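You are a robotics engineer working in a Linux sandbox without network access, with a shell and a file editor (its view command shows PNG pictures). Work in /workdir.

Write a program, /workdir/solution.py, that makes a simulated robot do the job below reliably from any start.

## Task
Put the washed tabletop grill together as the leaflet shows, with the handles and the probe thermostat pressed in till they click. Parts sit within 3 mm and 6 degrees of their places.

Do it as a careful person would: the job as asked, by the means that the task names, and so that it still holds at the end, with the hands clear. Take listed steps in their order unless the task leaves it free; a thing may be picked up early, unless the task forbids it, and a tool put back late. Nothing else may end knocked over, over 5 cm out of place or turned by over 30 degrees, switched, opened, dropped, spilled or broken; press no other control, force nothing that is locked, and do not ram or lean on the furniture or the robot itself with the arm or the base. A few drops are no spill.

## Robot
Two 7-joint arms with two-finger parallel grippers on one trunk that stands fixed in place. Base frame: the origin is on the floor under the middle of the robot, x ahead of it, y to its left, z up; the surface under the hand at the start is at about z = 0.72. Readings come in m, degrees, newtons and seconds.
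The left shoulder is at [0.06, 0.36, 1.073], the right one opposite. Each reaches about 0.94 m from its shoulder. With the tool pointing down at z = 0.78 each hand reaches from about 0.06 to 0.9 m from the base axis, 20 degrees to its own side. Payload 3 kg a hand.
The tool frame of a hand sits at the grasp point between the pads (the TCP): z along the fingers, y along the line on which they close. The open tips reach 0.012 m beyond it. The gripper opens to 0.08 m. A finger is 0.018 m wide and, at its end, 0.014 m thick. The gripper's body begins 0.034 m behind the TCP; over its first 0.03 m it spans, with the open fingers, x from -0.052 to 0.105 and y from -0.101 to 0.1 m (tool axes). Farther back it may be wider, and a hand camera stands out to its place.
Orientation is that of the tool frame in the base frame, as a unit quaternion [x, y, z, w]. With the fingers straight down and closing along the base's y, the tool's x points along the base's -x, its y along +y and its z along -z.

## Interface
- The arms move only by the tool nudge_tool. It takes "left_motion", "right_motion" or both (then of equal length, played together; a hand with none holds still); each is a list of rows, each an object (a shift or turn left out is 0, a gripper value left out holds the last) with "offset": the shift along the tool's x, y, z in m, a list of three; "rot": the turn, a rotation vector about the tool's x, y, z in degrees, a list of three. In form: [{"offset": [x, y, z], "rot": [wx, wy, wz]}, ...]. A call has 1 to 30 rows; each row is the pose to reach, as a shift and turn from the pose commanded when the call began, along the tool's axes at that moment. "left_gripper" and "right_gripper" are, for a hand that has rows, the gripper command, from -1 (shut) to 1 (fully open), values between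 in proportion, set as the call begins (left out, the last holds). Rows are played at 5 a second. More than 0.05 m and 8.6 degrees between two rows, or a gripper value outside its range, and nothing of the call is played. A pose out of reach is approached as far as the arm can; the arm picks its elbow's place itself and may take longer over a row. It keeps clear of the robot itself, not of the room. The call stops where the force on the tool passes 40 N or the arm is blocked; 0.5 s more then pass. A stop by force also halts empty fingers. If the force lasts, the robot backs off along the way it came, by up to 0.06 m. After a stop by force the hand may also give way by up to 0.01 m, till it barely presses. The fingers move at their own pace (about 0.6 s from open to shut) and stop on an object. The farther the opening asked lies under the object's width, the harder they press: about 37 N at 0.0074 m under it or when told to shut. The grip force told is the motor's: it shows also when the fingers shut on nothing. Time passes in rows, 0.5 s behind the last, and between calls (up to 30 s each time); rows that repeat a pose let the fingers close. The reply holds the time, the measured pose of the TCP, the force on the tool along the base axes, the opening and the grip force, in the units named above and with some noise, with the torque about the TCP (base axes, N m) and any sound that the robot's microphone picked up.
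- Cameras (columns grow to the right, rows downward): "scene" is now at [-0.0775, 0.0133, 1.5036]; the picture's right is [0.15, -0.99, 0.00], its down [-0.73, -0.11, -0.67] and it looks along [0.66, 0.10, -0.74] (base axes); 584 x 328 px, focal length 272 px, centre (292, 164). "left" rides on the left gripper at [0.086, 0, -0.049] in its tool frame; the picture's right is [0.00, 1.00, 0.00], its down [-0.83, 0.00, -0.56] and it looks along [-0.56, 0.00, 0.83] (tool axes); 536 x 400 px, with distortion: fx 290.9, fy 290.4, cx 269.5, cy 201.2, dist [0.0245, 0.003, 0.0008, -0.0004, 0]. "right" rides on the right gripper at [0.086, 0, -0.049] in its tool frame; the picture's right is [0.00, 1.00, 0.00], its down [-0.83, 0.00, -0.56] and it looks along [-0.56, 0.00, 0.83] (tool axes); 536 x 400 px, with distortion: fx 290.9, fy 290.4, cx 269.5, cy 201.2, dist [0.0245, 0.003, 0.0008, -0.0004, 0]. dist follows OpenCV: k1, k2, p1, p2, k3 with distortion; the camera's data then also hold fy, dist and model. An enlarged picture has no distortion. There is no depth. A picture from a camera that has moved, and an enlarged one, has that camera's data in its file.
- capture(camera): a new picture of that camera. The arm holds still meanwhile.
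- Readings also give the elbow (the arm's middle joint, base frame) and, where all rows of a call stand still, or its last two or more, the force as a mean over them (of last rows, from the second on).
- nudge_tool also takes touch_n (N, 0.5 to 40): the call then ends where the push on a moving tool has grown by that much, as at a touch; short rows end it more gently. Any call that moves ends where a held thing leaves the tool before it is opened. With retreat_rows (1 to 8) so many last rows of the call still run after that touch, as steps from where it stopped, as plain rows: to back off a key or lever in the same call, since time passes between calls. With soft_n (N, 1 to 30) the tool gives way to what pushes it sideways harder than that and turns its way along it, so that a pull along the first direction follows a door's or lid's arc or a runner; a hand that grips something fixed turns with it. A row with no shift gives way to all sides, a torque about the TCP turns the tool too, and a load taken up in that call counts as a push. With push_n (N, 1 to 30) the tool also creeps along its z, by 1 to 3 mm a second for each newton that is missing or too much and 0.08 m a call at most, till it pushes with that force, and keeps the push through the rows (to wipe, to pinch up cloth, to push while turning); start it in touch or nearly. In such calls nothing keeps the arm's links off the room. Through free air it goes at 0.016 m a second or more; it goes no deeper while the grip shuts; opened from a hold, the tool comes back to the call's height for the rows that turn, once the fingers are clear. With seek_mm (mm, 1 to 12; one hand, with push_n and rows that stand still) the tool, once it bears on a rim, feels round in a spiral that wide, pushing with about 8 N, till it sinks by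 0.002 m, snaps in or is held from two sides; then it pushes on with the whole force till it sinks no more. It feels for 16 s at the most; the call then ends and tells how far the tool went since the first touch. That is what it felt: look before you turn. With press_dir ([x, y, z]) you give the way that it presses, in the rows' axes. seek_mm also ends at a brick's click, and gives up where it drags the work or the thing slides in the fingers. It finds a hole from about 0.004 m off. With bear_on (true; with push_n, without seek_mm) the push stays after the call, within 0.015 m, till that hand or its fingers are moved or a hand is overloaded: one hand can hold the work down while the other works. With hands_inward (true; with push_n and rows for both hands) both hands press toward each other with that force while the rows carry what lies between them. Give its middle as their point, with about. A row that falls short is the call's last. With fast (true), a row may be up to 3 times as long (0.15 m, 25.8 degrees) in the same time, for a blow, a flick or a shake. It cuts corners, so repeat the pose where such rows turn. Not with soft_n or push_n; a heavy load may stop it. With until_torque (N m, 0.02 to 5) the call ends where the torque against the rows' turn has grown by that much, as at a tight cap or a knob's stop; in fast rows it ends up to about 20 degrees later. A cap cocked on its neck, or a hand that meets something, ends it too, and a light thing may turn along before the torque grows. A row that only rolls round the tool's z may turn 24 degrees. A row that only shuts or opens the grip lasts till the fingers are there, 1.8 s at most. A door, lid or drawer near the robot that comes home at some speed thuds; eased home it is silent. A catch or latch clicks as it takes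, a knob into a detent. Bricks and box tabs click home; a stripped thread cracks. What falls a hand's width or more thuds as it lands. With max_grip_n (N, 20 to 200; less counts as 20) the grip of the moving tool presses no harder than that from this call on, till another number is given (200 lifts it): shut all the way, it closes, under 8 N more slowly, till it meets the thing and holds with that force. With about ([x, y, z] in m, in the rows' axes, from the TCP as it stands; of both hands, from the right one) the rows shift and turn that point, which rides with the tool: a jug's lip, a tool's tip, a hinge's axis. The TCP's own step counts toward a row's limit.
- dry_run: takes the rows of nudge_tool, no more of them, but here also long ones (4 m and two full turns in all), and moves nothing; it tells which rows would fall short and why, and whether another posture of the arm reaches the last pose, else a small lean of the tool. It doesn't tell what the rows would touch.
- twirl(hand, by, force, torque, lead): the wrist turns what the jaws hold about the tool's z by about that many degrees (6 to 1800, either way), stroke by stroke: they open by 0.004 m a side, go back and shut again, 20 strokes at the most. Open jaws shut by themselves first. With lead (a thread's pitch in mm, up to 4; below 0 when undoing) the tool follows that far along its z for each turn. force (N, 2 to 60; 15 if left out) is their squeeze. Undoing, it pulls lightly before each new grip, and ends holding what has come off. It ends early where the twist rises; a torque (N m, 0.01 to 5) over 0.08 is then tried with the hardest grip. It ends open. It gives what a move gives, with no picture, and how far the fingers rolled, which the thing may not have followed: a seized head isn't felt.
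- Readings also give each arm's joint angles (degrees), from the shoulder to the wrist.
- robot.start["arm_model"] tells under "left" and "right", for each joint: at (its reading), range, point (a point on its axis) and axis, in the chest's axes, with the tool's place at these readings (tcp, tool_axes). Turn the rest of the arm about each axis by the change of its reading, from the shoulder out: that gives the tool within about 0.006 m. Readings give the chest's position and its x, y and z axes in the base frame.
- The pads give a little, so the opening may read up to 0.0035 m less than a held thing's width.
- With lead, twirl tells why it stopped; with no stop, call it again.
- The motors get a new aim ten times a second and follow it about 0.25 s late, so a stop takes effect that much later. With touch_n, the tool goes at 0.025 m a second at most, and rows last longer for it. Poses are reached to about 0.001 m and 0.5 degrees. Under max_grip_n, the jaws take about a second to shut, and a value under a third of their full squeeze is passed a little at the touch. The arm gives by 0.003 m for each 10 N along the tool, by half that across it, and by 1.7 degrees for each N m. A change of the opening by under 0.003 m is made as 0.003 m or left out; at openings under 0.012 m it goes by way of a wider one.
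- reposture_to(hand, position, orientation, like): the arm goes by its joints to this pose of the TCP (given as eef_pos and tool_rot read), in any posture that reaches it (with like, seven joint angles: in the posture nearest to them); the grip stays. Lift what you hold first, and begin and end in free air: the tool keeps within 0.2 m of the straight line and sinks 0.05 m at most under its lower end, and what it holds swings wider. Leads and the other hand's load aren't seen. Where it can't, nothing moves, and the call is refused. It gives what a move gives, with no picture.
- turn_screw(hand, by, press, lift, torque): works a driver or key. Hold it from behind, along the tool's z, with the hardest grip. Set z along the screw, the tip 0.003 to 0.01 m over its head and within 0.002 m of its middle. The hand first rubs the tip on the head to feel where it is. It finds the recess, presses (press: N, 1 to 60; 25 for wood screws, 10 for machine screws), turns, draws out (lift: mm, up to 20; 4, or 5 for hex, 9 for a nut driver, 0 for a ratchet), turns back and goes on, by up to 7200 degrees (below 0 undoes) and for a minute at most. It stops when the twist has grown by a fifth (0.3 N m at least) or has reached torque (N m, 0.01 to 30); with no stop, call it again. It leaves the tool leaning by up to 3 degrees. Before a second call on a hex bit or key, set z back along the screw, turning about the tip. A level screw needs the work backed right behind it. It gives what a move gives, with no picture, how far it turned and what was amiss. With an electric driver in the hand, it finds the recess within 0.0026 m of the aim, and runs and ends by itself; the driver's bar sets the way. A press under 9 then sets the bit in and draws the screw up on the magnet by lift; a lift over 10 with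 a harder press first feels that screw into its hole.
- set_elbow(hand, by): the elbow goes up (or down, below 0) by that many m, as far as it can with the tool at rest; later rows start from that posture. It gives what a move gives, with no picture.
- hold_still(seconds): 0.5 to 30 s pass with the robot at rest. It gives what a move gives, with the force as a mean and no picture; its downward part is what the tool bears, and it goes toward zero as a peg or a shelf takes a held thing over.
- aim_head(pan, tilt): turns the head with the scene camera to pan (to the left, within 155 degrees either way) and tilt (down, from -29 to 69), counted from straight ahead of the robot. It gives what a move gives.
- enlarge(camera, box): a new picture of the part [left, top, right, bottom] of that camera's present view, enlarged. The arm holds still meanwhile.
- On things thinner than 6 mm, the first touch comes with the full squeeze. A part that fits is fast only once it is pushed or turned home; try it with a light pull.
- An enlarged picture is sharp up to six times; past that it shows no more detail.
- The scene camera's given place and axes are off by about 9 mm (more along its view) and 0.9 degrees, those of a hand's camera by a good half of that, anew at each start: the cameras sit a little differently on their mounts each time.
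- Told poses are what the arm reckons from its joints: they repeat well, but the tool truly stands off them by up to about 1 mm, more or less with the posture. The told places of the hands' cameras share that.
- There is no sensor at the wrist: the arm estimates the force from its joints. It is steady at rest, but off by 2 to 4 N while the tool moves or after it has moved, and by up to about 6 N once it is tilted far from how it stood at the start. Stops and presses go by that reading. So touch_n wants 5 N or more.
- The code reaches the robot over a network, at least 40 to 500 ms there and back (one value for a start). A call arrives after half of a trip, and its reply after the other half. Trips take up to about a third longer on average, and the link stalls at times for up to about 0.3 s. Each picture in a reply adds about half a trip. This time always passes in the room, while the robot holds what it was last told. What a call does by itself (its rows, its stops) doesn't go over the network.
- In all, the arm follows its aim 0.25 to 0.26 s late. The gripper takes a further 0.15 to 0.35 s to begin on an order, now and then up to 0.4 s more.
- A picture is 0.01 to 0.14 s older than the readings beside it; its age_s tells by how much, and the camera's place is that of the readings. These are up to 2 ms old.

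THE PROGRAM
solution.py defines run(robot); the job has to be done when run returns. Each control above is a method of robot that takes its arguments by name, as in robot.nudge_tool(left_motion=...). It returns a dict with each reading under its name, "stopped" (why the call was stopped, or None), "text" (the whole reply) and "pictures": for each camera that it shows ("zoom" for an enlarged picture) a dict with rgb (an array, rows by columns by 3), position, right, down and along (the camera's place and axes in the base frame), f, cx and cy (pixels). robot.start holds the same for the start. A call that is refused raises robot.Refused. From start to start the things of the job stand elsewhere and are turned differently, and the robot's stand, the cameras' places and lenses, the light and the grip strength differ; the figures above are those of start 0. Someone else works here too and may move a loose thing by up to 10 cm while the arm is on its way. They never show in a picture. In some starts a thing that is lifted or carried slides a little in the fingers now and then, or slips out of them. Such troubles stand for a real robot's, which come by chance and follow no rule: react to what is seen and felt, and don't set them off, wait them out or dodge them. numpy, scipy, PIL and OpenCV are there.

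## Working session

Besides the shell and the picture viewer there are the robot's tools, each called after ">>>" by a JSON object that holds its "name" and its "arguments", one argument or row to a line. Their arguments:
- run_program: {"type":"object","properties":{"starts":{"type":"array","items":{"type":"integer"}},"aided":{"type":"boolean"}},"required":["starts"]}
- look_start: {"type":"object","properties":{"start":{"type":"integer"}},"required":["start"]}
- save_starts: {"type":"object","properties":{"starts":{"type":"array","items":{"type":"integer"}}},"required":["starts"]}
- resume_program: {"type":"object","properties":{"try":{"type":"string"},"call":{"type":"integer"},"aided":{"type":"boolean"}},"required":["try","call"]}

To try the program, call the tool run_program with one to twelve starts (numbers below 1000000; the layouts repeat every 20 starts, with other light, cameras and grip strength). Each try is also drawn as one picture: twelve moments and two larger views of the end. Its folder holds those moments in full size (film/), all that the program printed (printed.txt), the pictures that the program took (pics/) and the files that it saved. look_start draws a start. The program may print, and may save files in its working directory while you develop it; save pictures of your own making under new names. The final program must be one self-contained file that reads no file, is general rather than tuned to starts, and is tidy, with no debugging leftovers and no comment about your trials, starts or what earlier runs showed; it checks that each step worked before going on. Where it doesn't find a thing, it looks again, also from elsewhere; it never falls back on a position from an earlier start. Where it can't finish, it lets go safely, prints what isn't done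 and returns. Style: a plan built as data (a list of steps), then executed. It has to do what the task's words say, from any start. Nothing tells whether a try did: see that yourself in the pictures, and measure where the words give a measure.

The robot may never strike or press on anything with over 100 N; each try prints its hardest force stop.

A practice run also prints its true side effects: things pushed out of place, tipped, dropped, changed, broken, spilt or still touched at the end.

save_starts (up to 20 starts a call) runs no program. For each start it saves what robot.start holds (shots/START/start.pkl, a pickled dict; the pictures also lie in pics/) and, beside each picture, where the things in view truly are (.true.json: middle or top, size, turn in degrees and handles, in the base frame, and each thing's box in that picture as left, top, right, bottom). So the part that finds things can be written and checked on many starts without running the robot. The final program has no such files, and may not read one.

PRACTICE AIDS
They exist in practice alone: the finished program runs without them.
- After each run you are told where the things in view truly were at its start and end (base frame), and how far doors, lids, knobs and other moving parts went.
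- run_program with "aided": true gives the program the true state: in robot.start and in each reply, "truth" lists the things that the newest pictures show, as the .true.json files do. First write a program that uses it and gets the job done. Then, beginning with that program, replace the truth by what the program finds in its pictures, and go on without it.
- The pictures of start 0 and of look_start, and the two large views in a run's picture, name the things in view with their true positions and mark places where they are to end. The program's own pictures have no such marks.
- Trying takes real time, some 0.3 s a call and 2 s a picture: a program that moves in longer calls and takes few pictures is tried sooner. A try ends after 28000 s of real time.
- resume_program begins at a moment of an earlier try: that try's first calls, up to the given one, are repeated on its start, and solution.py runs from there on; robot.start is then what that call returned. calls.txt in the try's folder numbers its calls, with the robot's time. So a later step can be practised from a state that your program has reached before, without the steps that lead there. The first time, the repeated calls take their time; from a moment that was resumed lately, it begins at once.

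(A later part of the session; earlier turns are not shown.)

```bash
cd /workdir && cat src/d_vision.py src/e_arm.py
```

```text
# --------------------------------------------------------------------------------------------------------- vision

class View:
    """A picture without distortion. Its camera's told pose is mended by the shared array mount."""

    def __init__(self, picture, mount=None, blockers=()):
        self.rgb = np.ascontiguousarray(picture["rgb"])
        self.smooth = cv2.GaussianBlur(self.rgb.astype(np.float32), (0, 0), 0.7)
        self.focal = picture["f"]
        self.centre = np.array([picture["cx"], picture["cy"]]) - 0.5
        self.size = np.array(self.rgb.shape[1::-1])
        u, _, v = np.linalg.svd(np.c_[picture["right"], picture["down"], picture["along"]])
        self.told = shift(*picture["position"])
        self.told[:3, :3] = u @ v
        self.mount = np.eye(4) if mount is None else mount
        self.blockers = list(blockers)
        self.usual = float(np.median(self.smooth[::3, ::3].max(2)))
        grain = cv2.Sobel(self.smooth, cv2.CV_32F, 1, 0, scale=1 / 8)
        self.grain = max(float(np.percentile(np.linalg.norm(grain[::3, ::3], axis=2), 30)), 0.3)

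    @property
    def pose(self):
        return self.told @ self.mount

    def project(self, points):
        local = apply(inv(self.pose), points)
        return self.focal * local[..., :2] / np.maximum(local[..., 2:], 1e-3) + self.centre

    def shows(self, points, border=4, others=()):
        """Which points lie in the picture and are hidden by nothing that is known."""
        pixels = self.project(points)
        seen = np.all((pixels > border) & (pixels < self.size - 1 - border), -1)
        for shape, pose in self.blockers + list(others):
            back = inv(pose)
            seen[seen] = ~shape.hides(apply(back, self.pose[:3, 3]), apply(back, points[seen]), 0.4 * MM)
        return seen

    def sample(self, pixels, image=None):
        pixels = pixels.astype(np.float32)
        image = self.smooth if image is None else image
        return cv2.remap(image, pixels[..., 0], pixels[..., 1], cv2.INTER_LINEAR, borderMode=cv2.BORDER_REPLICATE)

    def colours(self, points):
        return self.sample(self.project(np.reshape(points, (1, -1, 3))))[0]

    def ground(self, pixels, height):
        """Where the rays through the pixels meet a level plane."""
        pixels = np.atleast_2d(pixels)
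        rays = np.c_[(pixels - self.centre) / self.focal, np.ones(len(pixels))] @ self.pose[:3, :3].T
        return self.pose[:3, 3] + rays * ((height - self.pose[2, 3]) / np.minimum(rays[:, 2:], -0.05))


class Edges:
    """The edges of a shape that a view should show, and the picture's contrast across each of them.

    Offsets are counted in pixels, or in steps of FINEST where the pixels are finer than the shapes are exact.
    """
    STEP, FINEST = 0.5, 0.4 * MM

    def __init__(self, view, shape, pose, reach, others=()):
        to_camera = inv(view.pose) @ pose
        eye = inv(to_camera)[:3, 3]
        points, tangents, bright, marks = shape.outline(eye)
        seen = np.linalg.norm(np.cross(unit(points - eye), tangents), axis=1) > 0.25
        seen[seen] = view.shows(apply(pose, points[seen]), others=others)
        seen[seen] = ~shape.hides(eye, points[seen], -0.12 * MM)
        self.index, self.count = np.flatnonzero(seen), int(seen.sum())
        points, tangents, bright, self.marks = points[seen], tangents[seen], bright[seen], marks[seen]
        self.pixels = view.project(apply(pose, points))
        along = unit(view.project(apply(pose, points + tangents * 1e-4)) - self.pixels)
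        self.normals = along[:, ::-1] * (-1, 1)
        local = apply(to_camera, points)
        coarse = np.maximum(self.FINEST * view.focal / local[:, 2:], 1)
        pull = np.c_[self.normals, -np.sum(self.normals * local[:, :2], 1) / local[:, 2]]
        pull *= view.focal / local[:, 2:] / coarse
        self.by_camera = -np.c_[pull, np.cross(local, pull)]
        pull = pull @ to_camera[:3, :3]
        self.by_pose = np.c_[pull, np.cross(points, pull)]
        self.polarity = np.sign(np.round(np.sum(pull * bright, 1), 6))
        self.floor = 1.2 * view.grain + 0.8
        self.offsets = np.arange(-int(reach / self.STEP) - 1, int(reach / self.STEP) + 2) * self.STEP
        self.contrast = np.zeros((self.count, len(self.offsets)))
        if self.count:
            across = np.r_[self.offsets - self.STEP, self.offsets[-2:] + self.STEP]
            line = self.pixels[:, None] + across[:, None] * (coarse * self.normals)[:, None]
            colour = sum(view.sample(line + k * (coarse * along)[:, None]) for k in (-1.5, 0, 1.5)) / 3
            change = (colour[:, 2:] - colour[:, :-2]) / (2 * self.STEP)
            self.contrast = np.linalg.norm(change, axis=2)
            self.contrast[change.sum(2) * self.polarity[:, None] < 0] = 0

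    def response(self):
        return self.contrast ** 2 / (self.contrast ** 2 + (2.5 * self.floor) ** 2)

    def nearest(self, width):
        """For each edge point the offset of the best edge near it, in pixels, and how clear that edge is."""
        c = self.contrast
        peaks = (c[:, 1:-1] >= c[:, :-2]) & (c[:, 1:-1] > c[:, 2:]) & (c[:, 1:-1] > self.floor)
        merit = peaks * np.sqrt(c[:, 1:-1]) * np.exp(-0.5 * (self.offsets[1:-1] / width) ** 2)
        rows, best = np.arange(self.count), merit.argmax(1) + 1
        left, top, right = (c[rows, best + k] for k in (-1, 0, 1))
        part = np.clip(0.5 * (left - right) / np.minimum(left - 2 * top + right, -1e-6), -0.5, 0.5)
        return self.offsets[best] + part * self.STEP, peaks.any(1) * self.response()[rows, best]

    def weigh(self, width):
        """Offsets, and weights for them that fade where an edge lies farther off than width."""
        offsets, clear = self.nearest(width)
        return offsets, clear / (1 + (2 * offsets / width) ** 2) ** 2


@dataclass
class Fit:
    pose: np.ndarray
    score: float
    count: int


def coarse_fit(shape, pose, views, doubt, others):
    """The pose within the doubt at which the edges meet the most contrast."""
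    rng = np.random.default_rng(0)
    probes = [Edges(view, shape, pose, 0, others) for view in views]
    reaches = [min(2.5 * np.percentile(np.linalg.norm(e.by_pose @ doubt, axis=1), 90) + 3, 70) if e.count else 0
               for e in probes]
    if max(reaches) < 5:
        return pose
    found = [Edges(view, shape, pose, max(reaches), others) for view in views]
    response = np.vstack([e.response() for e in found])
    slopes = np.vstack([e.by_pose for e in found]) @ doubt / Edges.STEP
    keep = np.linspace(0, len(response) - 1, min(len(response), 400)).astype(int)
    response, slopes = response[keep], slopes[keep]
    response -= gaussian_filter1d(response, 12, axis=1, mode="nearest") * 0.7
    middle, rows = response.shape[1] // 2, np.arange(len(response))
    steps = np.vstack([np.zeros(6), rng.normal(size=(3000, 6)) * 1.1])
    for blur, scatter in zip(np.geomspace(max(max(reaches) / 8, 1.2), 1.2, 5), np.geomspace(0.4, 0.04, 5)):
        blurred = gaussian_filter1d(response, blur, axis=1, mode="nearest")
        at = np.clip(np.rint(steps @ slopes.T).astype(int) + middle, 0, 2 * middle)
        merit = blurred[rows, at].mean(1) * (1 - 0.004 * np.sum(steps ** 2, 1))
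        best = steps[np.argsort(-merit)[:25]]
        steps = np.vstack([best, np.repeat(best, 40, 0) + rng.normal(size=(1000, 6)) * scatter])
    return pose @ as_pose(doubt @ best[0])


def fit(shape, pose, views, doubt, others=()):
    """Fits a shape's edges to the views, beginning at a pose that may be off by the doubt."""
    start, trust = pose, np.linalg.inv(doubt @ doubt.T)
    pose = coarse_fit(shape, pose, views, doubt, others)
    for width in (3.0, 2.0, 1.5, 1.2, 1.0, 1.0):
        matrix, vector = trust.copy(), -trust @ as_step(inv(start) @ pose)
        hits, marks = [], []
        for view in views:
            edges = Edges(view, shape, pose, 2 * width + 0.5, others)
            offsets, weights = edges.weigh(width)
            weights *= min(1, 100 / max(edges.count, 1))
            matrix += edges.by_pose.T @ (edges.by_pose * weights[:, None])
            vector += edges.by_pose.T @ (weights * offsets)
            hits.append(edges.nearest(width)[1] * np.exp(-(offsets / 1.3) ** 4))
            marks.append(edges.marks > 0)
        pose = pose @ as_pose(np.linalg.solve(matrix, vector))
    hits, marks = np.concatenate(hits), np.concatenate(marks)
    weights = 1 + marks * 0.3 * len(hits) / max(marks.sum(), 8)
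    return Fit(pose, hits @ weights / max(weights.sum(), 30), len(hits))


def edge_maps(view, centre, half, step):
    """For the picture laid flat on a level grid: how well edges answer in 24 directions, by their sign or not."""
    axis = (np.arange(4 * half + 2) - 2 * half - 0.5) * step / 2
    pixels = view.project(np.stack([*np.meshgrid(axis, axis), np.zeros((len(axis),) * 2)], -1) + centre)
    inside = np.all((pixels > 2) & (pixels < view.size - 3), -1)
    pitch = step / 2 * view.focal / np.linalg.norm(view.pose[:3, 3] - centre)
    flat = view.sample(pixels, cv2.GaussianBlur(view.smooth, (0, 0), max(0.4 * pitch, 0.3)))
    dx, dy = (cv2.Sobel(flat, cv2.CV_32F, k, 1 - k, scale=1 / 8 / pitch) for k in (1, 0))
    dx, dy, power, *double = (cv2.resize(inside * image.sum(2), None, fx=0.5, fy=0.5, interpolation=cv2.INTER_AREA)
                              for image in (dx, dy, dx * dx + dy * dy, dx * dx - dy * dy, 2 * dx * dy))
    double = double / (power + (1.5 + 1.5 * view.grain) ** 2)

    @functools.cache
    def answer(signed, sector):
        angle = sector * np.pi / 12
        edge = np.maximum(double[0] * np.cos(2 * angle) + double[1] * np.sin(2 * angle), 0).astype(np.float32)
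        if signed:
            edge *= dx * np.cos(angle) + dy * np.sin(angle) > 0
        return cv2.GaussianBlur(edge, (0, 0), 0.8) - 0.7 * cv2.blur(edge, (13, 13))
    return answer


def search(view, shape, rest, centre, radius, grid, sweep=360.0, keep=5):
    """Candidates for a shape's pose, found by sliding the edges that show from above over the picture laid flat.

    rest is the shape's pose on its support. It is turned about the upright through the sweep, in degrees, and moved
    within the radius round the centre; grid is the step in millimetres.
    """
    points, tangents, bright, _ = shape.outline(apply(inv(rest), Z))
    eyes = [apply(inv(rest), (x, y, 1)) for x, y in itertools.product((0.2, -0.2), repeat=2)]
    used = sum(shape.hides(eye, points, -0.12 * MM) for eye in eyes) <= 1
    points, tangents, bright = apply(rest, points), tangents @ rest[:3, :3].T, bright @ rest[:3, :3].T
    used = np.flatnonzero(used & (abs(tangents[:, 2]) < 0.7))
    used = used[np.linspace(0, len(used) - 1, min(len(used), 130)).astype(int)]
    points, tangents, bright = points[used], tangents[used], bright[used]
    signed = np.linalg.norm(bright[:, :2], axis=1) > 0.3
    facing = np.where(signed, np.arctan2(bright[:, 1], bright[:, 0]), np.arctan2(tangents[:, 0], -tangents[:, 1]))
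    sides = np.where(abs(tangents[:, 0]) > abs(tangents[:, 1]), points[:, 1] > 0, 2 + (points[:, 0] > 0))

    step, extent = grid * MM, np.linalg.norm(points[:, :2], axis=1).max()
    inner, margin = int(radius / step), int(extent / step) + 2
    levels = np.rint((points[:, 2].max() - points[:, 2]) / (3.5 * step)).astype(int)
    maps = {level: edge_maps(view, centre + Z * points[levels == level, 2].mean(), inner + margin, step)
            for level in set(levels)}

    size, turns = 2 * inner + 1, int(np.radians(sweep) * extent / (1.6 * step)) + 1
    best, best_yaw = np.full((size, size), -1, np.float32), np.zeros((size, size))
    for yaw in ((np.arange(turns) + 0.5) / turns - 0.5) * sweep:
        offsets = np.rint(apply(turn(z=yaw), points)[:, :2] / step).astype(int) + margin
        sectors = np.rint((facing + np.radians(yaw)) * 12 / np.pi).astype(int) % np.where(signed, 24, 12)
        sums = np.zeros((4, size, size), np.float32)
        for (i, j), side, level, sign, sector in zip(offsets, sides, levels, signed, sectors):
            sums[side] += maps[level](sign, sector)[j:j + size, i:i + size]
        total = np.sqrt(np.maximum(sums, 0)).sum(0)
        best_yaw[total > best] = yaw
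        np.maximum(best, total, out=best)
    rows, columns = np.nonzero((best == cv2.dilate(best, np.ones((7, 7)))) & (best > 0))
    order = np.argsort(-best[rows, columns])[:keep]
    return [shift(*centre) @ shift((i - inner) * step, (j - inner) * step) @ turn(z=best_yaw[j, i]) @ rest
            for j, i in zip(rows[order], columns[order])]


def sight_pads(view):
    """Shifts a hand camera's mount so that the pads appear where they are; returns the share of edges that agree."""
    starts = [view.tool @ mm(*offset) for offset in itertools.product((-7, 0, 7), repeat=3)]
    best = max((fit(PADS, start, [view], spread(3, 3, 3, 0.1, 0.1, 0.2)) for start in starts), key=lambda f: f.score)
    view.mount[:] = inv(view.told) @ view.tool @ inv(best.pose) @ view.pose
    return best.score


def calibrate(pad_view, shape, pose, doubt, views, sightings):
    """Finds how a camera truly sits on its hand, from a view of the pads and views of one standing shape.

    sightings are the shape's poses as each view alone gives them. The views' shared mount is changed in place.
    Returns the shape's pose, a factor for the focal length and the least share of edges that agree in a view.
    """
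    mount, start, factor = pad_view.mount, pose, 1.0
    told = [view.told for view in (pad_view, *views)]
    for view, sighting in zip(views, sightings):
        view.told = pose @ inv(sighting) @ view.told
    views = [pad_view, *views]
    allowed = np.diag(block_diag(doubt, spread(6, 6, 8, 1, 1, 1), 0.005, spread(0.1, 0.1, 0.1, 0.15, 0.15, 0.15),
                                 *[spread(0.6, 0.6, 0.6, 0.08, 0.08, 0.08)] * len(sightings)))
    for width in (3.0, 3.0, 2.0, 2.0, 1.5, 1.2, 1.0, 1.0):
        state = np.concatenate([as_step(inv(start) @ pose), as_step(mount), [factor - 1]]
                               + [as_step(inv(first) @ view.told) for first, view in zip(told, views)])
        matrix, vector, agree = np.diag(allowed ** -2), -state / allowed ** 2, []
        for i, view in enumerate(views):
            edges = Edges(view, shape, pose, 2 * width + 0.5) if i else Edges(view, PADS, view.tool, 2 * width + 0.5)
            offsets, weights = edges.weigh(width)
            slopes = np.zeros((edges.count, len(allowed)))
            slopes[:, 0:6] = edges.by_pose * (i > 0)
            slopes[:, 6:12] = slopes[:, 13 + 6 * i:19 + 6 * i] = edges.by_camera
            slopes[:, 12] = np.sum((edges.pixels - view.centre) * edges.normals, 1)
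            matrix += 4 * slopes.T @ (slopes * weights[:, None])
            vector += 4 * slopes.T @ (weights * offsets)
            agree.append(np.mean(weights > 0.2))
        step = np.linalg.solve(matrix, vector)
        pose, mount[:], factor = pose @ as_pose(step[0:6]), mount @ as_pose(step[6:12]), factor * (1 + step[12])
        for i, view in enumerate(views):
            view.told = view.told @ as_pose(step[13 + 6 * i:19 + 6 * i])
            view.focal *= 1 + step[12]
    strays = max(apart(first, view.told)[0] for first, view in zip(told, views))
    return pose, factor, min(agree) if strays < 3 * MM else 0.0


# ----------------------------------------------------------------------------------------------------------- arms

class Camera:
    """A camera on a carrier: a hand, or for the head camera the robot's base."""

    def __init__(self, robot, name, carrier):
        self.robot, self.name = robot, name
        self.first = View(robot.start["pictures"][name])
        self.place = inv(carrier) @ self.first.told
        self.mount = np.eye(4)
        self.focal_scale = 1.0

    def picture(self, carrier, points=None, most=5.0):
        frame = self.first.size
        low, high = np.zeros(2), frame.astype(float)
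        if points is not None:
            local = apply(inv(carrier @ self.place @ self.mount), points)
            pixels = self.first.focal * local[:, :2] / np.maximum(local[:, 2:], 0.02) + self.first.centre
            pixels = np.clip(pixels, low, high)
            size = frame * np.clip(np.max((np.ptp(pixels, axis=0) + 10) / frame), 1 / most, 1)
            low = np.clip((pixels.min(0) + pixels.max(0) - size) / 2, 0, frame - size)
            high = low + size
        box = [int(round(v)) for v in (*low, *high)]
        view = View(self.robot.enlarge(camera=self.name, box=box)["pictures"]["zoom"], self.mount)
        view.focal *= self.focal_scale
        return view


class Arm:
    """One arm with its hand and camera. Moves are given as poses of the tool in the base frame."""
    ROW_SHIFT, ROW_TURN = 0.044, 7.8

    def __init__(self, robot, name):
        self.robot, self.name = robot, name
        self.side = 1 if name == "left" else -1
        self.reply = robot.start
        model = robot.start["arm_model"][name]
        chest = shift(*robot.start["chest position"])
        chest[:3, :3] = np.array(robot.start["chest axes"]).T
        tool = shift(*model["tcp"])
        tool[:3, :3] = Rotation.from_matrix(np.array(model["tool_axes"]).T).as_matrix()
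        self.rest_tool = chest @ tool
        self.rest_angles = np.array(model["at"])
        self.points = apply(chest, model["point"])
        self.axes = unit(np.array(model["axis"])) @ chest[:3, :3].T
        self.limits = np.array(model["range"])
        self.camera = Camera(robot, name, self.pose)
        self.aim = None                 # the commanded pose, while the tool is pressed away from it
        self.load = None                # the part in the fingers
        self.grip = None                # its pose in the tool's frame
        self.clicked = False
        self.home = shift(0.42, 0.46 * self.side, 1.02) @ DOWN

    # kinematics

    def forward(self, angles):
        """The tool's pose, and the points and axes of the joints."""
        moved, points, axes = np.eye(4), np.zeros((7, 3)), np.zeros((7, 3))
        for i, change in enumerate(np.radians(angles - self.rest_angles)):
            points[i], axes[i] = moved[:3, :3] @ self.points[i] + moved[:3, 3], moved[:3, :3] @ self.axes[i]
            joint = np.eye(4)
            joint[:3, :3] = cv2.Rodrigues(self.axes[i] * change)[0]
            joint[:3, 3] = self.points[i] - joint[:3, :3] @ self.points[i]
            moved = moved @ joint
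        return moved @ self.rest_tool, points, axes

    def solve(self, pose):
        """The joint angles that reach a pose with the elbow up, or None."""
        towards = pose[:3, 3] - 0.2 * pose[:3, 2] - self.points[0]
        if np.linalg.norm(towards) > 0.83:
            return None
        swing = np.degrees(np.arctan2(towards[1], towards[0])) * self.axes[0, 2]
        angles = np.array([swing, 20.0, 0.0, 110.0, 0.0, 50.0, 0.0])
        reached, _, axes = self.forward(angles)
        rest = Rotation.from_matrix(pose[:3, :3] @ reached[:3, :3].T).as_quat()
        angles[6] = np.degrees(2 * np.arctan2(rest[:3] @ axes[6], rest[3]))
        pull = np.array([0, 0, 1, 0, 0.08, 0, 0]) * 3e-5
        for _ in range(30):
            reached, points, axes = self.forward(angles)
            error = np.r_[pose[:3, 3] - reached[:3, 3], cv2.Rodrigues(pose[:3, :3] @ reached[:3, :3].T)[0].ravel()]
            if np.linalg.norm(error) < 2e-4:
                middle = self.limits[6].mean()
                angles[6] = (angles[6] - middle + 180) % 360 - 180 + middle
                return angles
            slopes = np.c_[np.cross(axes, reached[:3, 3] - points), axes]
            step = np.linalg.solve(slopes @ slopes.T + np.diag(pull + 5e-6), slopes @ error - pull * np.radians(angles))
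            angles += np.degrees(step) * min(1, 0.5 / np.abs(step).max())
            angles[3] = max(angles[3], 29.0)
        return None

    def strain(self, pose):
        """How awkward a pose is: near zero where it is easy, infinite where it is not to be used."""
        angles = self.solve(pose)
        if angles is None:
            return np.inf
        room = np.minimum(angles - self.limits[:, 0], self.limits[:, 1] - angles)
        margins = np.array([room.min() - 6, (angles[3] - 38) * 0.8, angles[5] + 10, (115 - abs(angles[4])) * 0.6])
        return np.inf if margins.min() < 0 else float(np.sum((np.maximum(25 - margins, 0) / 12) ** 2))

    # readings

    @property
    def pose(self):
        pose = shift(*self.reply[self.name + "_eef_pos"])
        pose[:3, :3] = Rotation.from_quat(self.reply[self.name + "_tool_rot"]).as_matrix()
        return pose

    @property
    def angles(self):
        return np.array(self.reply[self.name + "_joint angles"])

    @property
    def force(self):
        return np.array(self.reply[self.name + "_wrist_force"])

    @property
    def opening(self):
        return self.reply[self.name + "_finger_gap"] / MM

    @property
    def squeezes(self):
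        return self.reply[self.name + "_gripper_force"] > 5

    def bodies(self, tool, gap=None):
        """The hand at a pose, with what it holds."""
        hand = [(finger_shape(round(self.opening if gap is None else gap)), tool), (PALM, tool)]
        return hand + ([(self.load.kind.shape, tool @ self.grip)] if self.load else [])

    def limbs(self):
        """The upper arm and the forearm where they are now."""
        shape, points = Shape(1000), self.forward(self.angles)[1] / MM
        shape.rod(points[1], points[3], 150)
        shape.rod(points[3], points[5], 130)
        return shape, np.eye(4)

    # moves

    def note(self, reply):
        """Takes in the reply to a move; returns why the move was stopped, if it was."""
        self.reply, self.aim = reply, None
        self.clicked |= bool(re.search(r"heard:.*(snap|click)", reply["text"]))
        if self.load:
            self.load.pose = self.pose @ self.grip
            if "left the tool" in (reply["stopped"] or ""):
                part, self.load = self.load, None
                raise Lost(part, "slipped out of the fingers")
        return reply["stopped"]

    def play(self, poses, gap=None, **options):
        """Plays one call of rows; returns why it was stopped, if it was."""
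        back = inv(self.pose if self.aim is None else self.aim)
        steps = [as_step(back @ pose) for pose in poses]
        options[self.name + "_motion"] = [{"offset": s[:3].tolist(), "rot": np.degrees(s[3:]).tolist()} for s in steps]
        if gap is not None:
            options[self.name + "_gripper"] = float(np.clip(2 * gap / OPEN - 1, -1, 1))
        try:
            stopped = self.note(self.robot.nudge_tool(**options))
        except self.robot.Refused as refusal:
            raise Trouble("a move of the %s hand was refused (%s)" % (self.name, refusal))
        pressed = np.linalg.norm(self.force) > 9 and apart(self.pose, poses[-1])[0] < 0.015
        if pressed and not stopped and "push_n" not in options:
            self.aim = poses[-1]
        return stopped

    def pace(self, path, speed=1.0):
        """Rows along a list of poses, which begin and end gently."""
        path = [self.pose] + list(path)
        steps = [as_step(inv(a) @ b) for a, b in zip(path, path[1:])]
        sizes = [max(np.linalg.norm(s[:3]) / self.ROW_SHIFT, np.degrees(np.linalg.norm(s[3:])) / self.ROW_TURN, 1e-6)
                 for s in steps]
        marks = np.r_[0, np.cumsum(sizes)] / speed
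        count = int(np.ceil(marks[-1] + 1))
        strides = np.ones(count)
        strides[[0, -1]] = 0.5
        poses = []
        for at in np.cumsum(strides) / strides.sum() * marks[-1]:
            i = min(np.searchsorted(marks, at, "right") - 1, len(steps) - 1)
            poses.append(path[i] @ as_pose(steps[i] * (at - marks[i]) / (marks[i + 1] - marks[i])))
        return poses

    def go(self, *path, speed=1.0, gap=None, rest=1, **options):
        """Moves along straight pieces through the poses; returns why it was stopped, if it was."""
        poses = self.pace(path, speed) + [path[-1]] * rest
        while poses:
            count = len(poses) if len(poses) <= 30 and self.short_turn(poses) else 20
            part, poses = poses[:count], poses[count:]
            stopped = self.play(part, gap, **options)
            if stopped:
                return stopped
            distance, angle = apart(self.pose, part[-1])
            if poses and (distance > 0.004 or angle > 0.5):
                if distance > 0.02 or angle > 5:
                    return "fell short"
                poses.insert(0, part[-1])
        return None

    def short_turn(self, poses):
        return max(apart(self.pose, pose)[1] for pose in poses) < 170

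    def move(self, *path, **options):
        """Like go, for a way that has to be free."""
        stopped = self.go(*path, **options)
        if stopped:
            raise Trouble("the %s hand could not go on (%s)" % (self.name, stopped))

    def settle(self, pose):
        """Goes gently to a pose, and once more if the joints have stuck short of it."""
        for _ in range(2):
            self.move(pose, speed=0.3)
            distance, angle = apart(self.pose, pose)
            if distance < 1 * MM and angle < 0.6:
                break

    def feel(self, pose, force, stride=1.2):
        """Creeps to a pose, by so many millimetres a row, till it is there or the push has grown by the force."""
        return self.go(pose, speed=stride * MM / self.ROW_SHIFT, touch_n=force)

    def seek(self, direction, force):
        """Feels round for the opening that the held part has missed, and pushes it in."""
        self.play([self.pose] * 3, push_n=force, seek_mm=4, press_dir=(direction @ self.pose[:3, :3]).tolist())

    def set_gap(self, gap):
        self.play([self.pose] * 4, gap)

    def route(self, pose, height):
        """A path at a height from over the tool to over a pose, on which the wrist turns as its joints allow."""
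        start, goal = self.solve(self.pose), self.solve(pose)
        if goal is None:
            raise Trouble("a pose is out of the %s arm's reach" % self.name)
        start = self.angles if start is None else start
        a, b = self.pose[:3, 3], pose[:3, 3]
        a, b = np.r_[a[:2], max(a[2], height)], np.r_[b[:2], max(b[2], height)]
        first, last = (inv(self.forward(angles)[0]) @ end for angles, end in ((start, self.pose), (goal, pose)))
        path = []
        for share in np.linspace(0, 1, 9):
            between = self.forward(start + (goal - start) * share)[0]
            between = between @ as_pose(as_step(first) * (1 - share) + as_step(last) * share)
            between[:3, 3] = a + (b - a) * share
            path.append(between)
        return path

    def raise_elbow(self):
        """Brings the elbow back up if it has swung to a side."""
        angles = self.solve(self.pose)
        if angles is None:
            return
        if np.linalg.norm(self.forward(angles)[1][3] - self.forward(self.angles)[1][3]) > 0.06:
            self.note(self.robot.set_elbow(hand=self.name, by=0.2))

    # pictures

    def viewpoint(self, target, bearing, slant, distance, roll=0.0):
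        """The tool pose from which the camera looks at a target, along a bearing and a slant from straight down."""
        eye = shift(*target) @ turn(z=bearing) @ turn(y=-slant) @ turn(z=90) @ turn(x=180) @ turn(z=roll)
        return eye @ shift(z=-distance) @ inv(self.camera.place @ self.camera.mount)

    def picture(self, points=None):
        """An enlarged picture that takes in the points, or the camera's whole view."""
        view = self.camera.picture(self.pose, points)
        view.tool = view.told @ inv(self.camera.place)
        view.blockers = [(finger_shape(round(self.opening)), view.tool)]
        return view
```

```bash
cd /workdir && cat src/f_kinds.py src/g_bench.py src/h_planning.py src/j_plan.py
```

```text
# ---------------------------------------------------------------------------------------------------------- kinds

@dataclass(eq=False)
class Hold:
    """The tool's pose in a part's frame, the part's width there, and how wide the hand opens round it."""
    pose: np.ndarray
    width: float
    opening: int
    cost: float


def holds(point, yaws, width, opening, tilts=(0,), roll=0, cost=0.0):
    """Holds at a point. At yaw 0 the fingers close along the part's y; a tilt above 0 raises the camera."""
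    return [Hold(mm(*point) @ turn(z=yaw) @ DOWN @ turn(x=roll) @ turn(y=tilt), width, opening,
                 cost + abs(tilt - tilts[0]) / 12) for yaw, tilt in itertools.product(yaws, tilts)]


@dataclass(eq=False)
class Kind:
    name: str
    shape: Shape
    holds: list
    tone: tuple                                                 # least and most brightness, and most colour
    grid: float                                                 # the step at which pictures are searched, mm
    count: int = 1
    twins: list = field(default_factory=lambda: turns(0))       # turns after which it is the same
    rests: list = field(default_factory=lambda: [np.eye(4)])    # how it may lie on a level top
    slack: tuple = (0,)                                         # angles by which the closing fingers may right it
    reach_down: float = 0.0                                     # how far past the hold the tips feel for it, mm
    speed: float = 1.0


DARK, GREY, WHITE, MIRROR = (0.15, 0.7, 0.55), (0.35, 1.7, 0.52), (0.72, 3.0, 0.5), (0.15, 1.1, 1.0)
TILTS, WIDE_TILTS = (0, 15, -15), (0, 15, -15, 30, -30)
HALF_TURN = turns(0, 180)
IN_RACK = [turn(x=3), turn(x=-3)]
SLACK, GUARD_SLACK = (0, 6, -6, 11, -11), (0, 4, -4, 8, -8, 12, -12, 16, -16, 20, -20)

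CHUTE = Kind(
    "grease chute", chute_shape(),
    holds((0, 0, 30), [90], 18, 28, WIDE_TILTS) + holds((0, 0, 30), [0], 40, 48, WIDE_TILTS, cost=1),
    GREY, 1.0, twins=HALF_TURN)
REFLECTOR = Kind(
    "heat reflector", reflector_shape(), holds((0, 0, 17), [90, -90], 3, 20, TILTS), GREY, 2.0, slack=SLACK, speed=0.7)
INSULATOR = Kind(
    "insulator", insulator_shape(),
    holds((0, 0, 28), [0], 18, 26, TILTS) + holds((0, 0, 29.5), [0], 18, 26, (30, -30), cost=3)
    + holds((-7.5, 0, 22.5), [0], 18, 30, [-47], cost=3) + holds((0, -10, 13), [0], 26, 36, roll=-90, cost=2),
    WHITE, 1.0, count=4, rests=[np.eye(4), mm(z=9) @ turn(y=90)],
    twins=[yaw @ end for yaw in turns(*range(0, 360, 15)) for end in (np.eye(4), mm(z=26) @ turn(x=180))])
ELEMENT = Kind(
    "heating element", element_shape(),
    holds((0, 0, 20), [90, -90], 44, 54, TILTS) + holds((30.3, 90, 16), [90, -90], 6.6, 18, TILTS, cost=8)
    + holds((-34.1, 90, 16), [90, -90], 6.6, 18, TILTS, cost=8),
    DARK, 1.5, slack=SLACK, speed=0.7)
PLATE = Kind(
    "cooking plate", plate_shape(),
    holds((80, 0, 24.7), [-90], 5.5, 14, roll=12) + holds((80, 0, 24.7), [90], 5.5, 14, roll=-12),
    DARK, 2.5, reach_down=7, speed=0.5)
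HANDLE = Kind(
    "carrying handle", handle_shape(), holds((0, 0, 42), [0], 16, 26, TILTS), DARK, 1.5, count=2, twins=HALF_TURN)
SIDE_GUARD = Kind(
    "sloped splash guard", side_guard_shape(),
    holds((25, 0, 61), [0, 180], 2, 10, WIDE_TILTS) + holds((-10, 0, 60), [0, 180], 2, 10, WIDE_TILTS, cost=1)
    + holds((7, 0, 72), [0, 180], 2, 10, TILTS, cost=5),
    MIRROR, 1.5, count=2, rests=IN_RACK, slack=GUARD_SLACK, speed=0.8)
BACK_GUARD = Kind(
    "long splash guard", back_guard_shape(), holds((0, 0, 69), [0], 2, 10, WIDE_TILTS),
    MIRROR, 2.0, twins=HALF_TURN, rests=IN_RACK, slack=GUARD_SLACK, speed=0.8)
WARMER = Kind(
    "bun warmer", warmer_shape(),
    holds((0, 0, 18), [90], 46, 54, WIDE_TILTS) + holds((0, 45, 18), [90, -90], 46, 54, WIDE_TILTS, cost=3)
    + holds((0, 85, 18), [90, -90], 46, 54, WIDE_TILTS, cost=9),
    GREY, 2.0, twins=HALF_TURN, slack=SLACK, speed=0.8)
THERMOSTAT = Kind(
    "probe thermostat", thermostat_shape(),
    holds((-36, 0, 18), [180], 40, 52, (20, 10, 0, 30)) + holds((-40, 0, 18), [0], 40, 52, (0, -15), cost=3),
    GREY, 1.5)
CUP = Kind(
    "grease cup", cup_shape(),
    holds((-46, 0, 20), [180], 21.5, 34, (25, 12, 35)) + holds((-43.5, 0, 22), [180], 21.5, 34, cost=3)
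    + holds((-46, 0, 22), [0], 21.5, 34, (-22, 0), cost=4),
    DARK, 2.0)


# ---------------------------------------------------------------------------------------------------------- bench

@dataclass(eq=False)
class Place:
    """Where a part may be put, in the housing's frame."""
    pose: np.ndarray
    clear: tuple = (0, 0, 25)       # the shift by which the part is clear of that place, mm
    drop: float = 0.0               # how far above it the fingers let go, mm
    guided: float = 3.0             # how far before it the part is already guided, mm
    clicks: bool = False


@dataclass(eq=False)
class Part:
    kind: Kind
    pose: np.ndarray
    place: Place = None             # where it was last put
    seated: bool = False

    @property
    def body(self):
        return self.kind.shape, self.pose

    @property
    def middle(self):
        return apply(self.pose, self.kind.shape.middle)


def upright_at(shape, pose):
    """The base's axes at a shape's middle, in the shape's own frame."""
    return inv(pose) @ shift(*apply(pose, shape.middle))


def has_tone(kind, pose, views, others):
    """Whether a place in the views is about as bright, and as grey, as the kind."""
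    colours = []
    for view in views:
        points = apply(pose, kind.shape.filling)
        points = points[view.shows(points, others=others)]
        if len(points):
            colours += list(view.colours(points) / view.usual)
    if not colours:
        return False
    colour, (darkest, brightest, most_coloured) = np.median(colours, 0), kind.tone
    return darkest < colour.mean() < brightest and np.ptp(colour) / max(colour.max(), 0.5) < most_coloured


class Bench:
    """What is known of the table: where the housing stands and where the parts are."""

    def __init__(self, housing):
        self.housing = housing
        self.table = housing        # where the housing stood at first
        self.parts = []
        self.lost = []              # parts that are to be looked for near where they were last known
        self.holders = []           # the room of parts that have stood in holders or on pegs
        self.misses = []            # the kind, spot, arm and hold of each grasp that failed

    def bodies(self, but=None):
        return [(HOUSING, self.housing)] + [part.body for part in self.parts if part is not but]

    def room(self, bodies, but=None, most=0.02):
        return room_between(bodies, self.bodies(but) + [(SURROUNDINGS, self.table), (TOP, self.table)], most)

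    def missing(self, kind):
        return kind.count - sum(part.kind is kind for part in self.parts)

    def loose(self, kind):
        return [part for part in self.parts if part.kind is kind and not part.seated]

    def lose(self, part):
        self.parts.remove(part)
        self.lost.append(part)

    def misses_at(self, part):
        """The arms and holds with which grasps have failed where a part is taken to be."""
        return [(arm, hold) for kind, spot, arm, hold in self.misses
                if kind is part.kind and np.linalg.norm(spot - part.middle) < 12 * MM]

    def plausible(self, kind, pose, views):
        middle = apply(pose, kind.shape.middle)
        return (all(np.linalg.norm(middle - part.middle) > 12 * MM for part in self.parts if part.kind is kind)
                and has_tone(kind, pose, views, self.bodies()) and self.room([(kind.shape, mm(z=3) @ pose)]) > -4 * MM)

    def candidates(self, kind, views, levels):
        """Fits of a kind's shape to the likeliest places in the views, on tops at the levels; the best first."""
        shape, fits = kind.shape, []
        for view, rest, level in itertools.product(views, kind.rests, levels):
            rest = shift(*-apply(rest, shape.middle)[:2]) @ rest
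            sweep = 360 / sum((rest @ twin @ inv(rest))[2, 2] > 0.99 for twin in kind.twins)
            centre = view.ground(view.centre, self.table[2, 3] + level * MM)[0]
            radius = 0.4 * np.linalg.norm(view.pose[:3, 3] - centre) * view.size[0] / view.focal
            poses = (pose for pose in search(view, shape, rest, centre, radius, kind.grid, sweep, 80)
                     if self.plausible(kind, pose, views))
            for pose in itertools.islice(poses, 3 + 2 * kind.count):
                about = upright_at(shape, pose)
                for start in [pose, pose @ about @ turn(z=180) @ inv(about)][:1 + (sweep > 180)]:
                    doubt = spread(2, 2, 3, 2.5, 2.5, 2, upright_at(shape, start))
                    fits.append(fit(shape, start, views, doubt, self.bodies()))
        for found in fits:
            found.score -= 0.05 * len(self.misses_at(Part(kind, found.pose)))
        return sorted(fits, key=lambda found: -found.score)


# ------------------------------------------------------------------------------------------------------- planning

@dataclass
class Move:
    """One pick and place. The twins are the turns of the part under which the hold is meant at either end."""
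    arm: Arm
    hold: Hold
    pick_twin: np.ndarray
    slack: float
    place: Place
    place_twin: np.ndarray


BACK_OFF = mm(z=-55)


def ways_to_hold(bench, arms, part, pose, clear, slacks):
    """For each arm and hold that can be at a part with this pose: the cost, the twin and the slack that do best."""
    floor = TOP, shift(*pose[:2, 3], apply(pose, part.kind.shape.frame)[:, 2].min())
    found = {}
    for arm, hold in itertools.product(arms, part.kind.holds):
        choices = []
        for twin, slack in itertools.product(part.kind.twins, slacks):
            tool = pose @ twin @ hold.pose @ turn(x=slack)
            if tool[2, 2] < -0.55 and abs((pose @ twin @ hold.pose)[2, 1]) < 0.4:
                choices.append((arm.strain(tool) + (slack / 4) ** 2 / 2, tool, twin, slack))
        for cost, tool, twin, slack in sorted(choices, key=lambda choice: choice[0]):
            if cost >= found.get((arm, hold), [np.inf])[0]:
                break
            fingers = finger_shape(hold.opening)
            hands = [(shape, at) for shape in (fingers, PALM) for at in (tool, tool @ mm(z=-15), tool @ mm(z=-30))]
            room = min(bench.room(hands, part, 5 * MM), room_between([(fingers, tool)], [floor]) + 2 * MM) / MM
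            if room > 0.3:
                cost += (5 - room) * 0.6 + arm.strain(tool @ BACK_OFF) / 2 + arm.strain(mm(*clear) @ tool) / 2
                if cost < found.get((arm, hold), [np.inf])[0]:
                    found[arm, hold] = cost, twin, slack
    return found


def stops_for(bench, part):
    """Free places where a part may be set down for another hold or for the other arm."""
    kind, shape = part.kind, part.kind.shape
    if kind in (HANDLE, SIDE_GUARD):
        stops = [Place(mm(0, y, 38), drop=4, guided=7) if kind is HANDLE else
                 Place(mm(5, np.sign(y) * 129, 44), (0, 0, 30), guided=14) for y in (153, -153)]
        return [stop for stop in stops if bench.room([(shape, mm(z=30) @ bench.housing @ stop.pose)], part) > 0]
    poses = []
    if kind is INSULATOR:
        poses += [bench.housing @ mm(-89, y, 62) for y in (70, -70)]
        poses += [bench.table @ mm(*spot) @ kind.rests[1] for spot in ((-165, -160, 0), (-165, 160, 0), (60, 350, 6))]
    elif kind not in (BACK_GUARD, CHUTE):
        spots = [(-153, -110, 0), (-153, 0, 0), (-153, 110, 0), (-40, 340, 6)]
        poses += [bench.table @ mm(*spot) @ yaw @ shift(*-shape.middle[:2])
                  for spot, yaw in itertools.product(spots, turns(0, 90, 180, 270))]
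        if part.place is None:
            poses += [shift(*part.middle) @ yaw @ shift(*-part.middle) @ part.pose for yaw in turns(*range(30, 360, 30))]
    return [Place(inv(bench.housing) @ pose, guided=9) for pose in poses
            if bench.room([(shape, mm(z=7) @ pose)], part) > 4 * MM
            and room_between([(shape, pose)], bench.holders) > 12 * MM]


def plan_moves(bench, arms, part, seat, stops):
    """The cheapest moves that bring a part to its seat, if need be by way of one or two stops, and their cost."""
    @functools.cache
    def placing(place):
        return ways_to_hold(bench, arms, part, mm(z=place.drop) @ bench.housing @ place.pose, place.clear, [0])

    def cheapest(sources, place):
        options = [(np.inf, [])]
        for cost, moves, picking in sources:
            for (arm, hold), (pick_cost, pick_twin, slack) in picking.items():
                if (arm, hold) in placing(place):
                    place_cost, place_twin, _ = placing(place)[arm, hold]
                    options.append((cost + 4 + hold.cost + pick_cost + place_cost,
                                    moves + [Move(arm, hold, pick_twin, slack, place, place_twin)]))
        return min(options, key=lambda option: option[0])

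    misses = bench.misses_at(part)
    picking = ways_to_hold(bench, arms, part, part.pose, (0, 0, 40), part.kind.slack)
    sources = [(0, [], {way: (cost + 6 * misses.count(way), *rest) for way, (cost, *rest) in picking.items()})]
    best = cheapest(sources, seat)
    for enough in (20, 45):
        if best[0] > enough:
            sources = [(*cheapest(sources, stop), placing(stop)) for stop in stops]
            best = min(best, cheapest(sources, seat), key=lambda option: option[0])
    return best


# ----------------------------------------------------------------------------------------------------------- plan

PLAN = [
    (CHUTE, Place(mm(-89, 0, 38), (0, 0, 22), drop=10, guided=8)),
    (REFLECTOR, Place(mm(0, 0, 38.2), (0, 0, 32))),
    *[(INSULATOR, Place(mm(x, y, 39.7), (0, 0, 19), drop=9.3)) for x in (55, -55) for y in (95, -95)],
    (ELEMENT, Place(mm(0, -74, 39.7), (0, 0, 30))),
    (PLATE, Place(mm(0, 0, 56.5), (0, 0, 22))),
    *[(HANDLE, Place(mm(0, y, 38), (0, 0, 22), guided=11, clicks=True)) for y in (153, -153)],
    *[(SIDE_GUARD, Place(mm(5, y, 44), (0, 0, 28), guided=14)) for y in (129, -129)],
    (BACK_GUARD, Place(mm(89.5, 0, 44) @ turn(z=90), (0, 0, 28), guided=14)),
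    (WARMER, Place(mm(43, 0, 96), (0, 0, 28))),
    (THERMOSTAT, Place(mm(-104, -88, 10), (-45, 0, 0), guided=25, clicks=True)),
    (CUP, Place(mm(-72.3, 0, 10), (-87, 0, 0), drop=2)),
]


def run(robot):
    job, left_to_do = Job(robot), list(PLAN)
    try:
        job.get_bearings()
        job.survey([kind for kind, _ in PLAN])
        while left_to_do:
            job.carry_out(*left_to_do[0])
            left_to_do.pop(0)
    except (Trouble, robot.Refused) as trouble:
        print("Stopped, since %s. Not put in: %s." % (trouble, ", ".join(kind.name for kind, _ in left_to_do)))
    job.withdraw()
```

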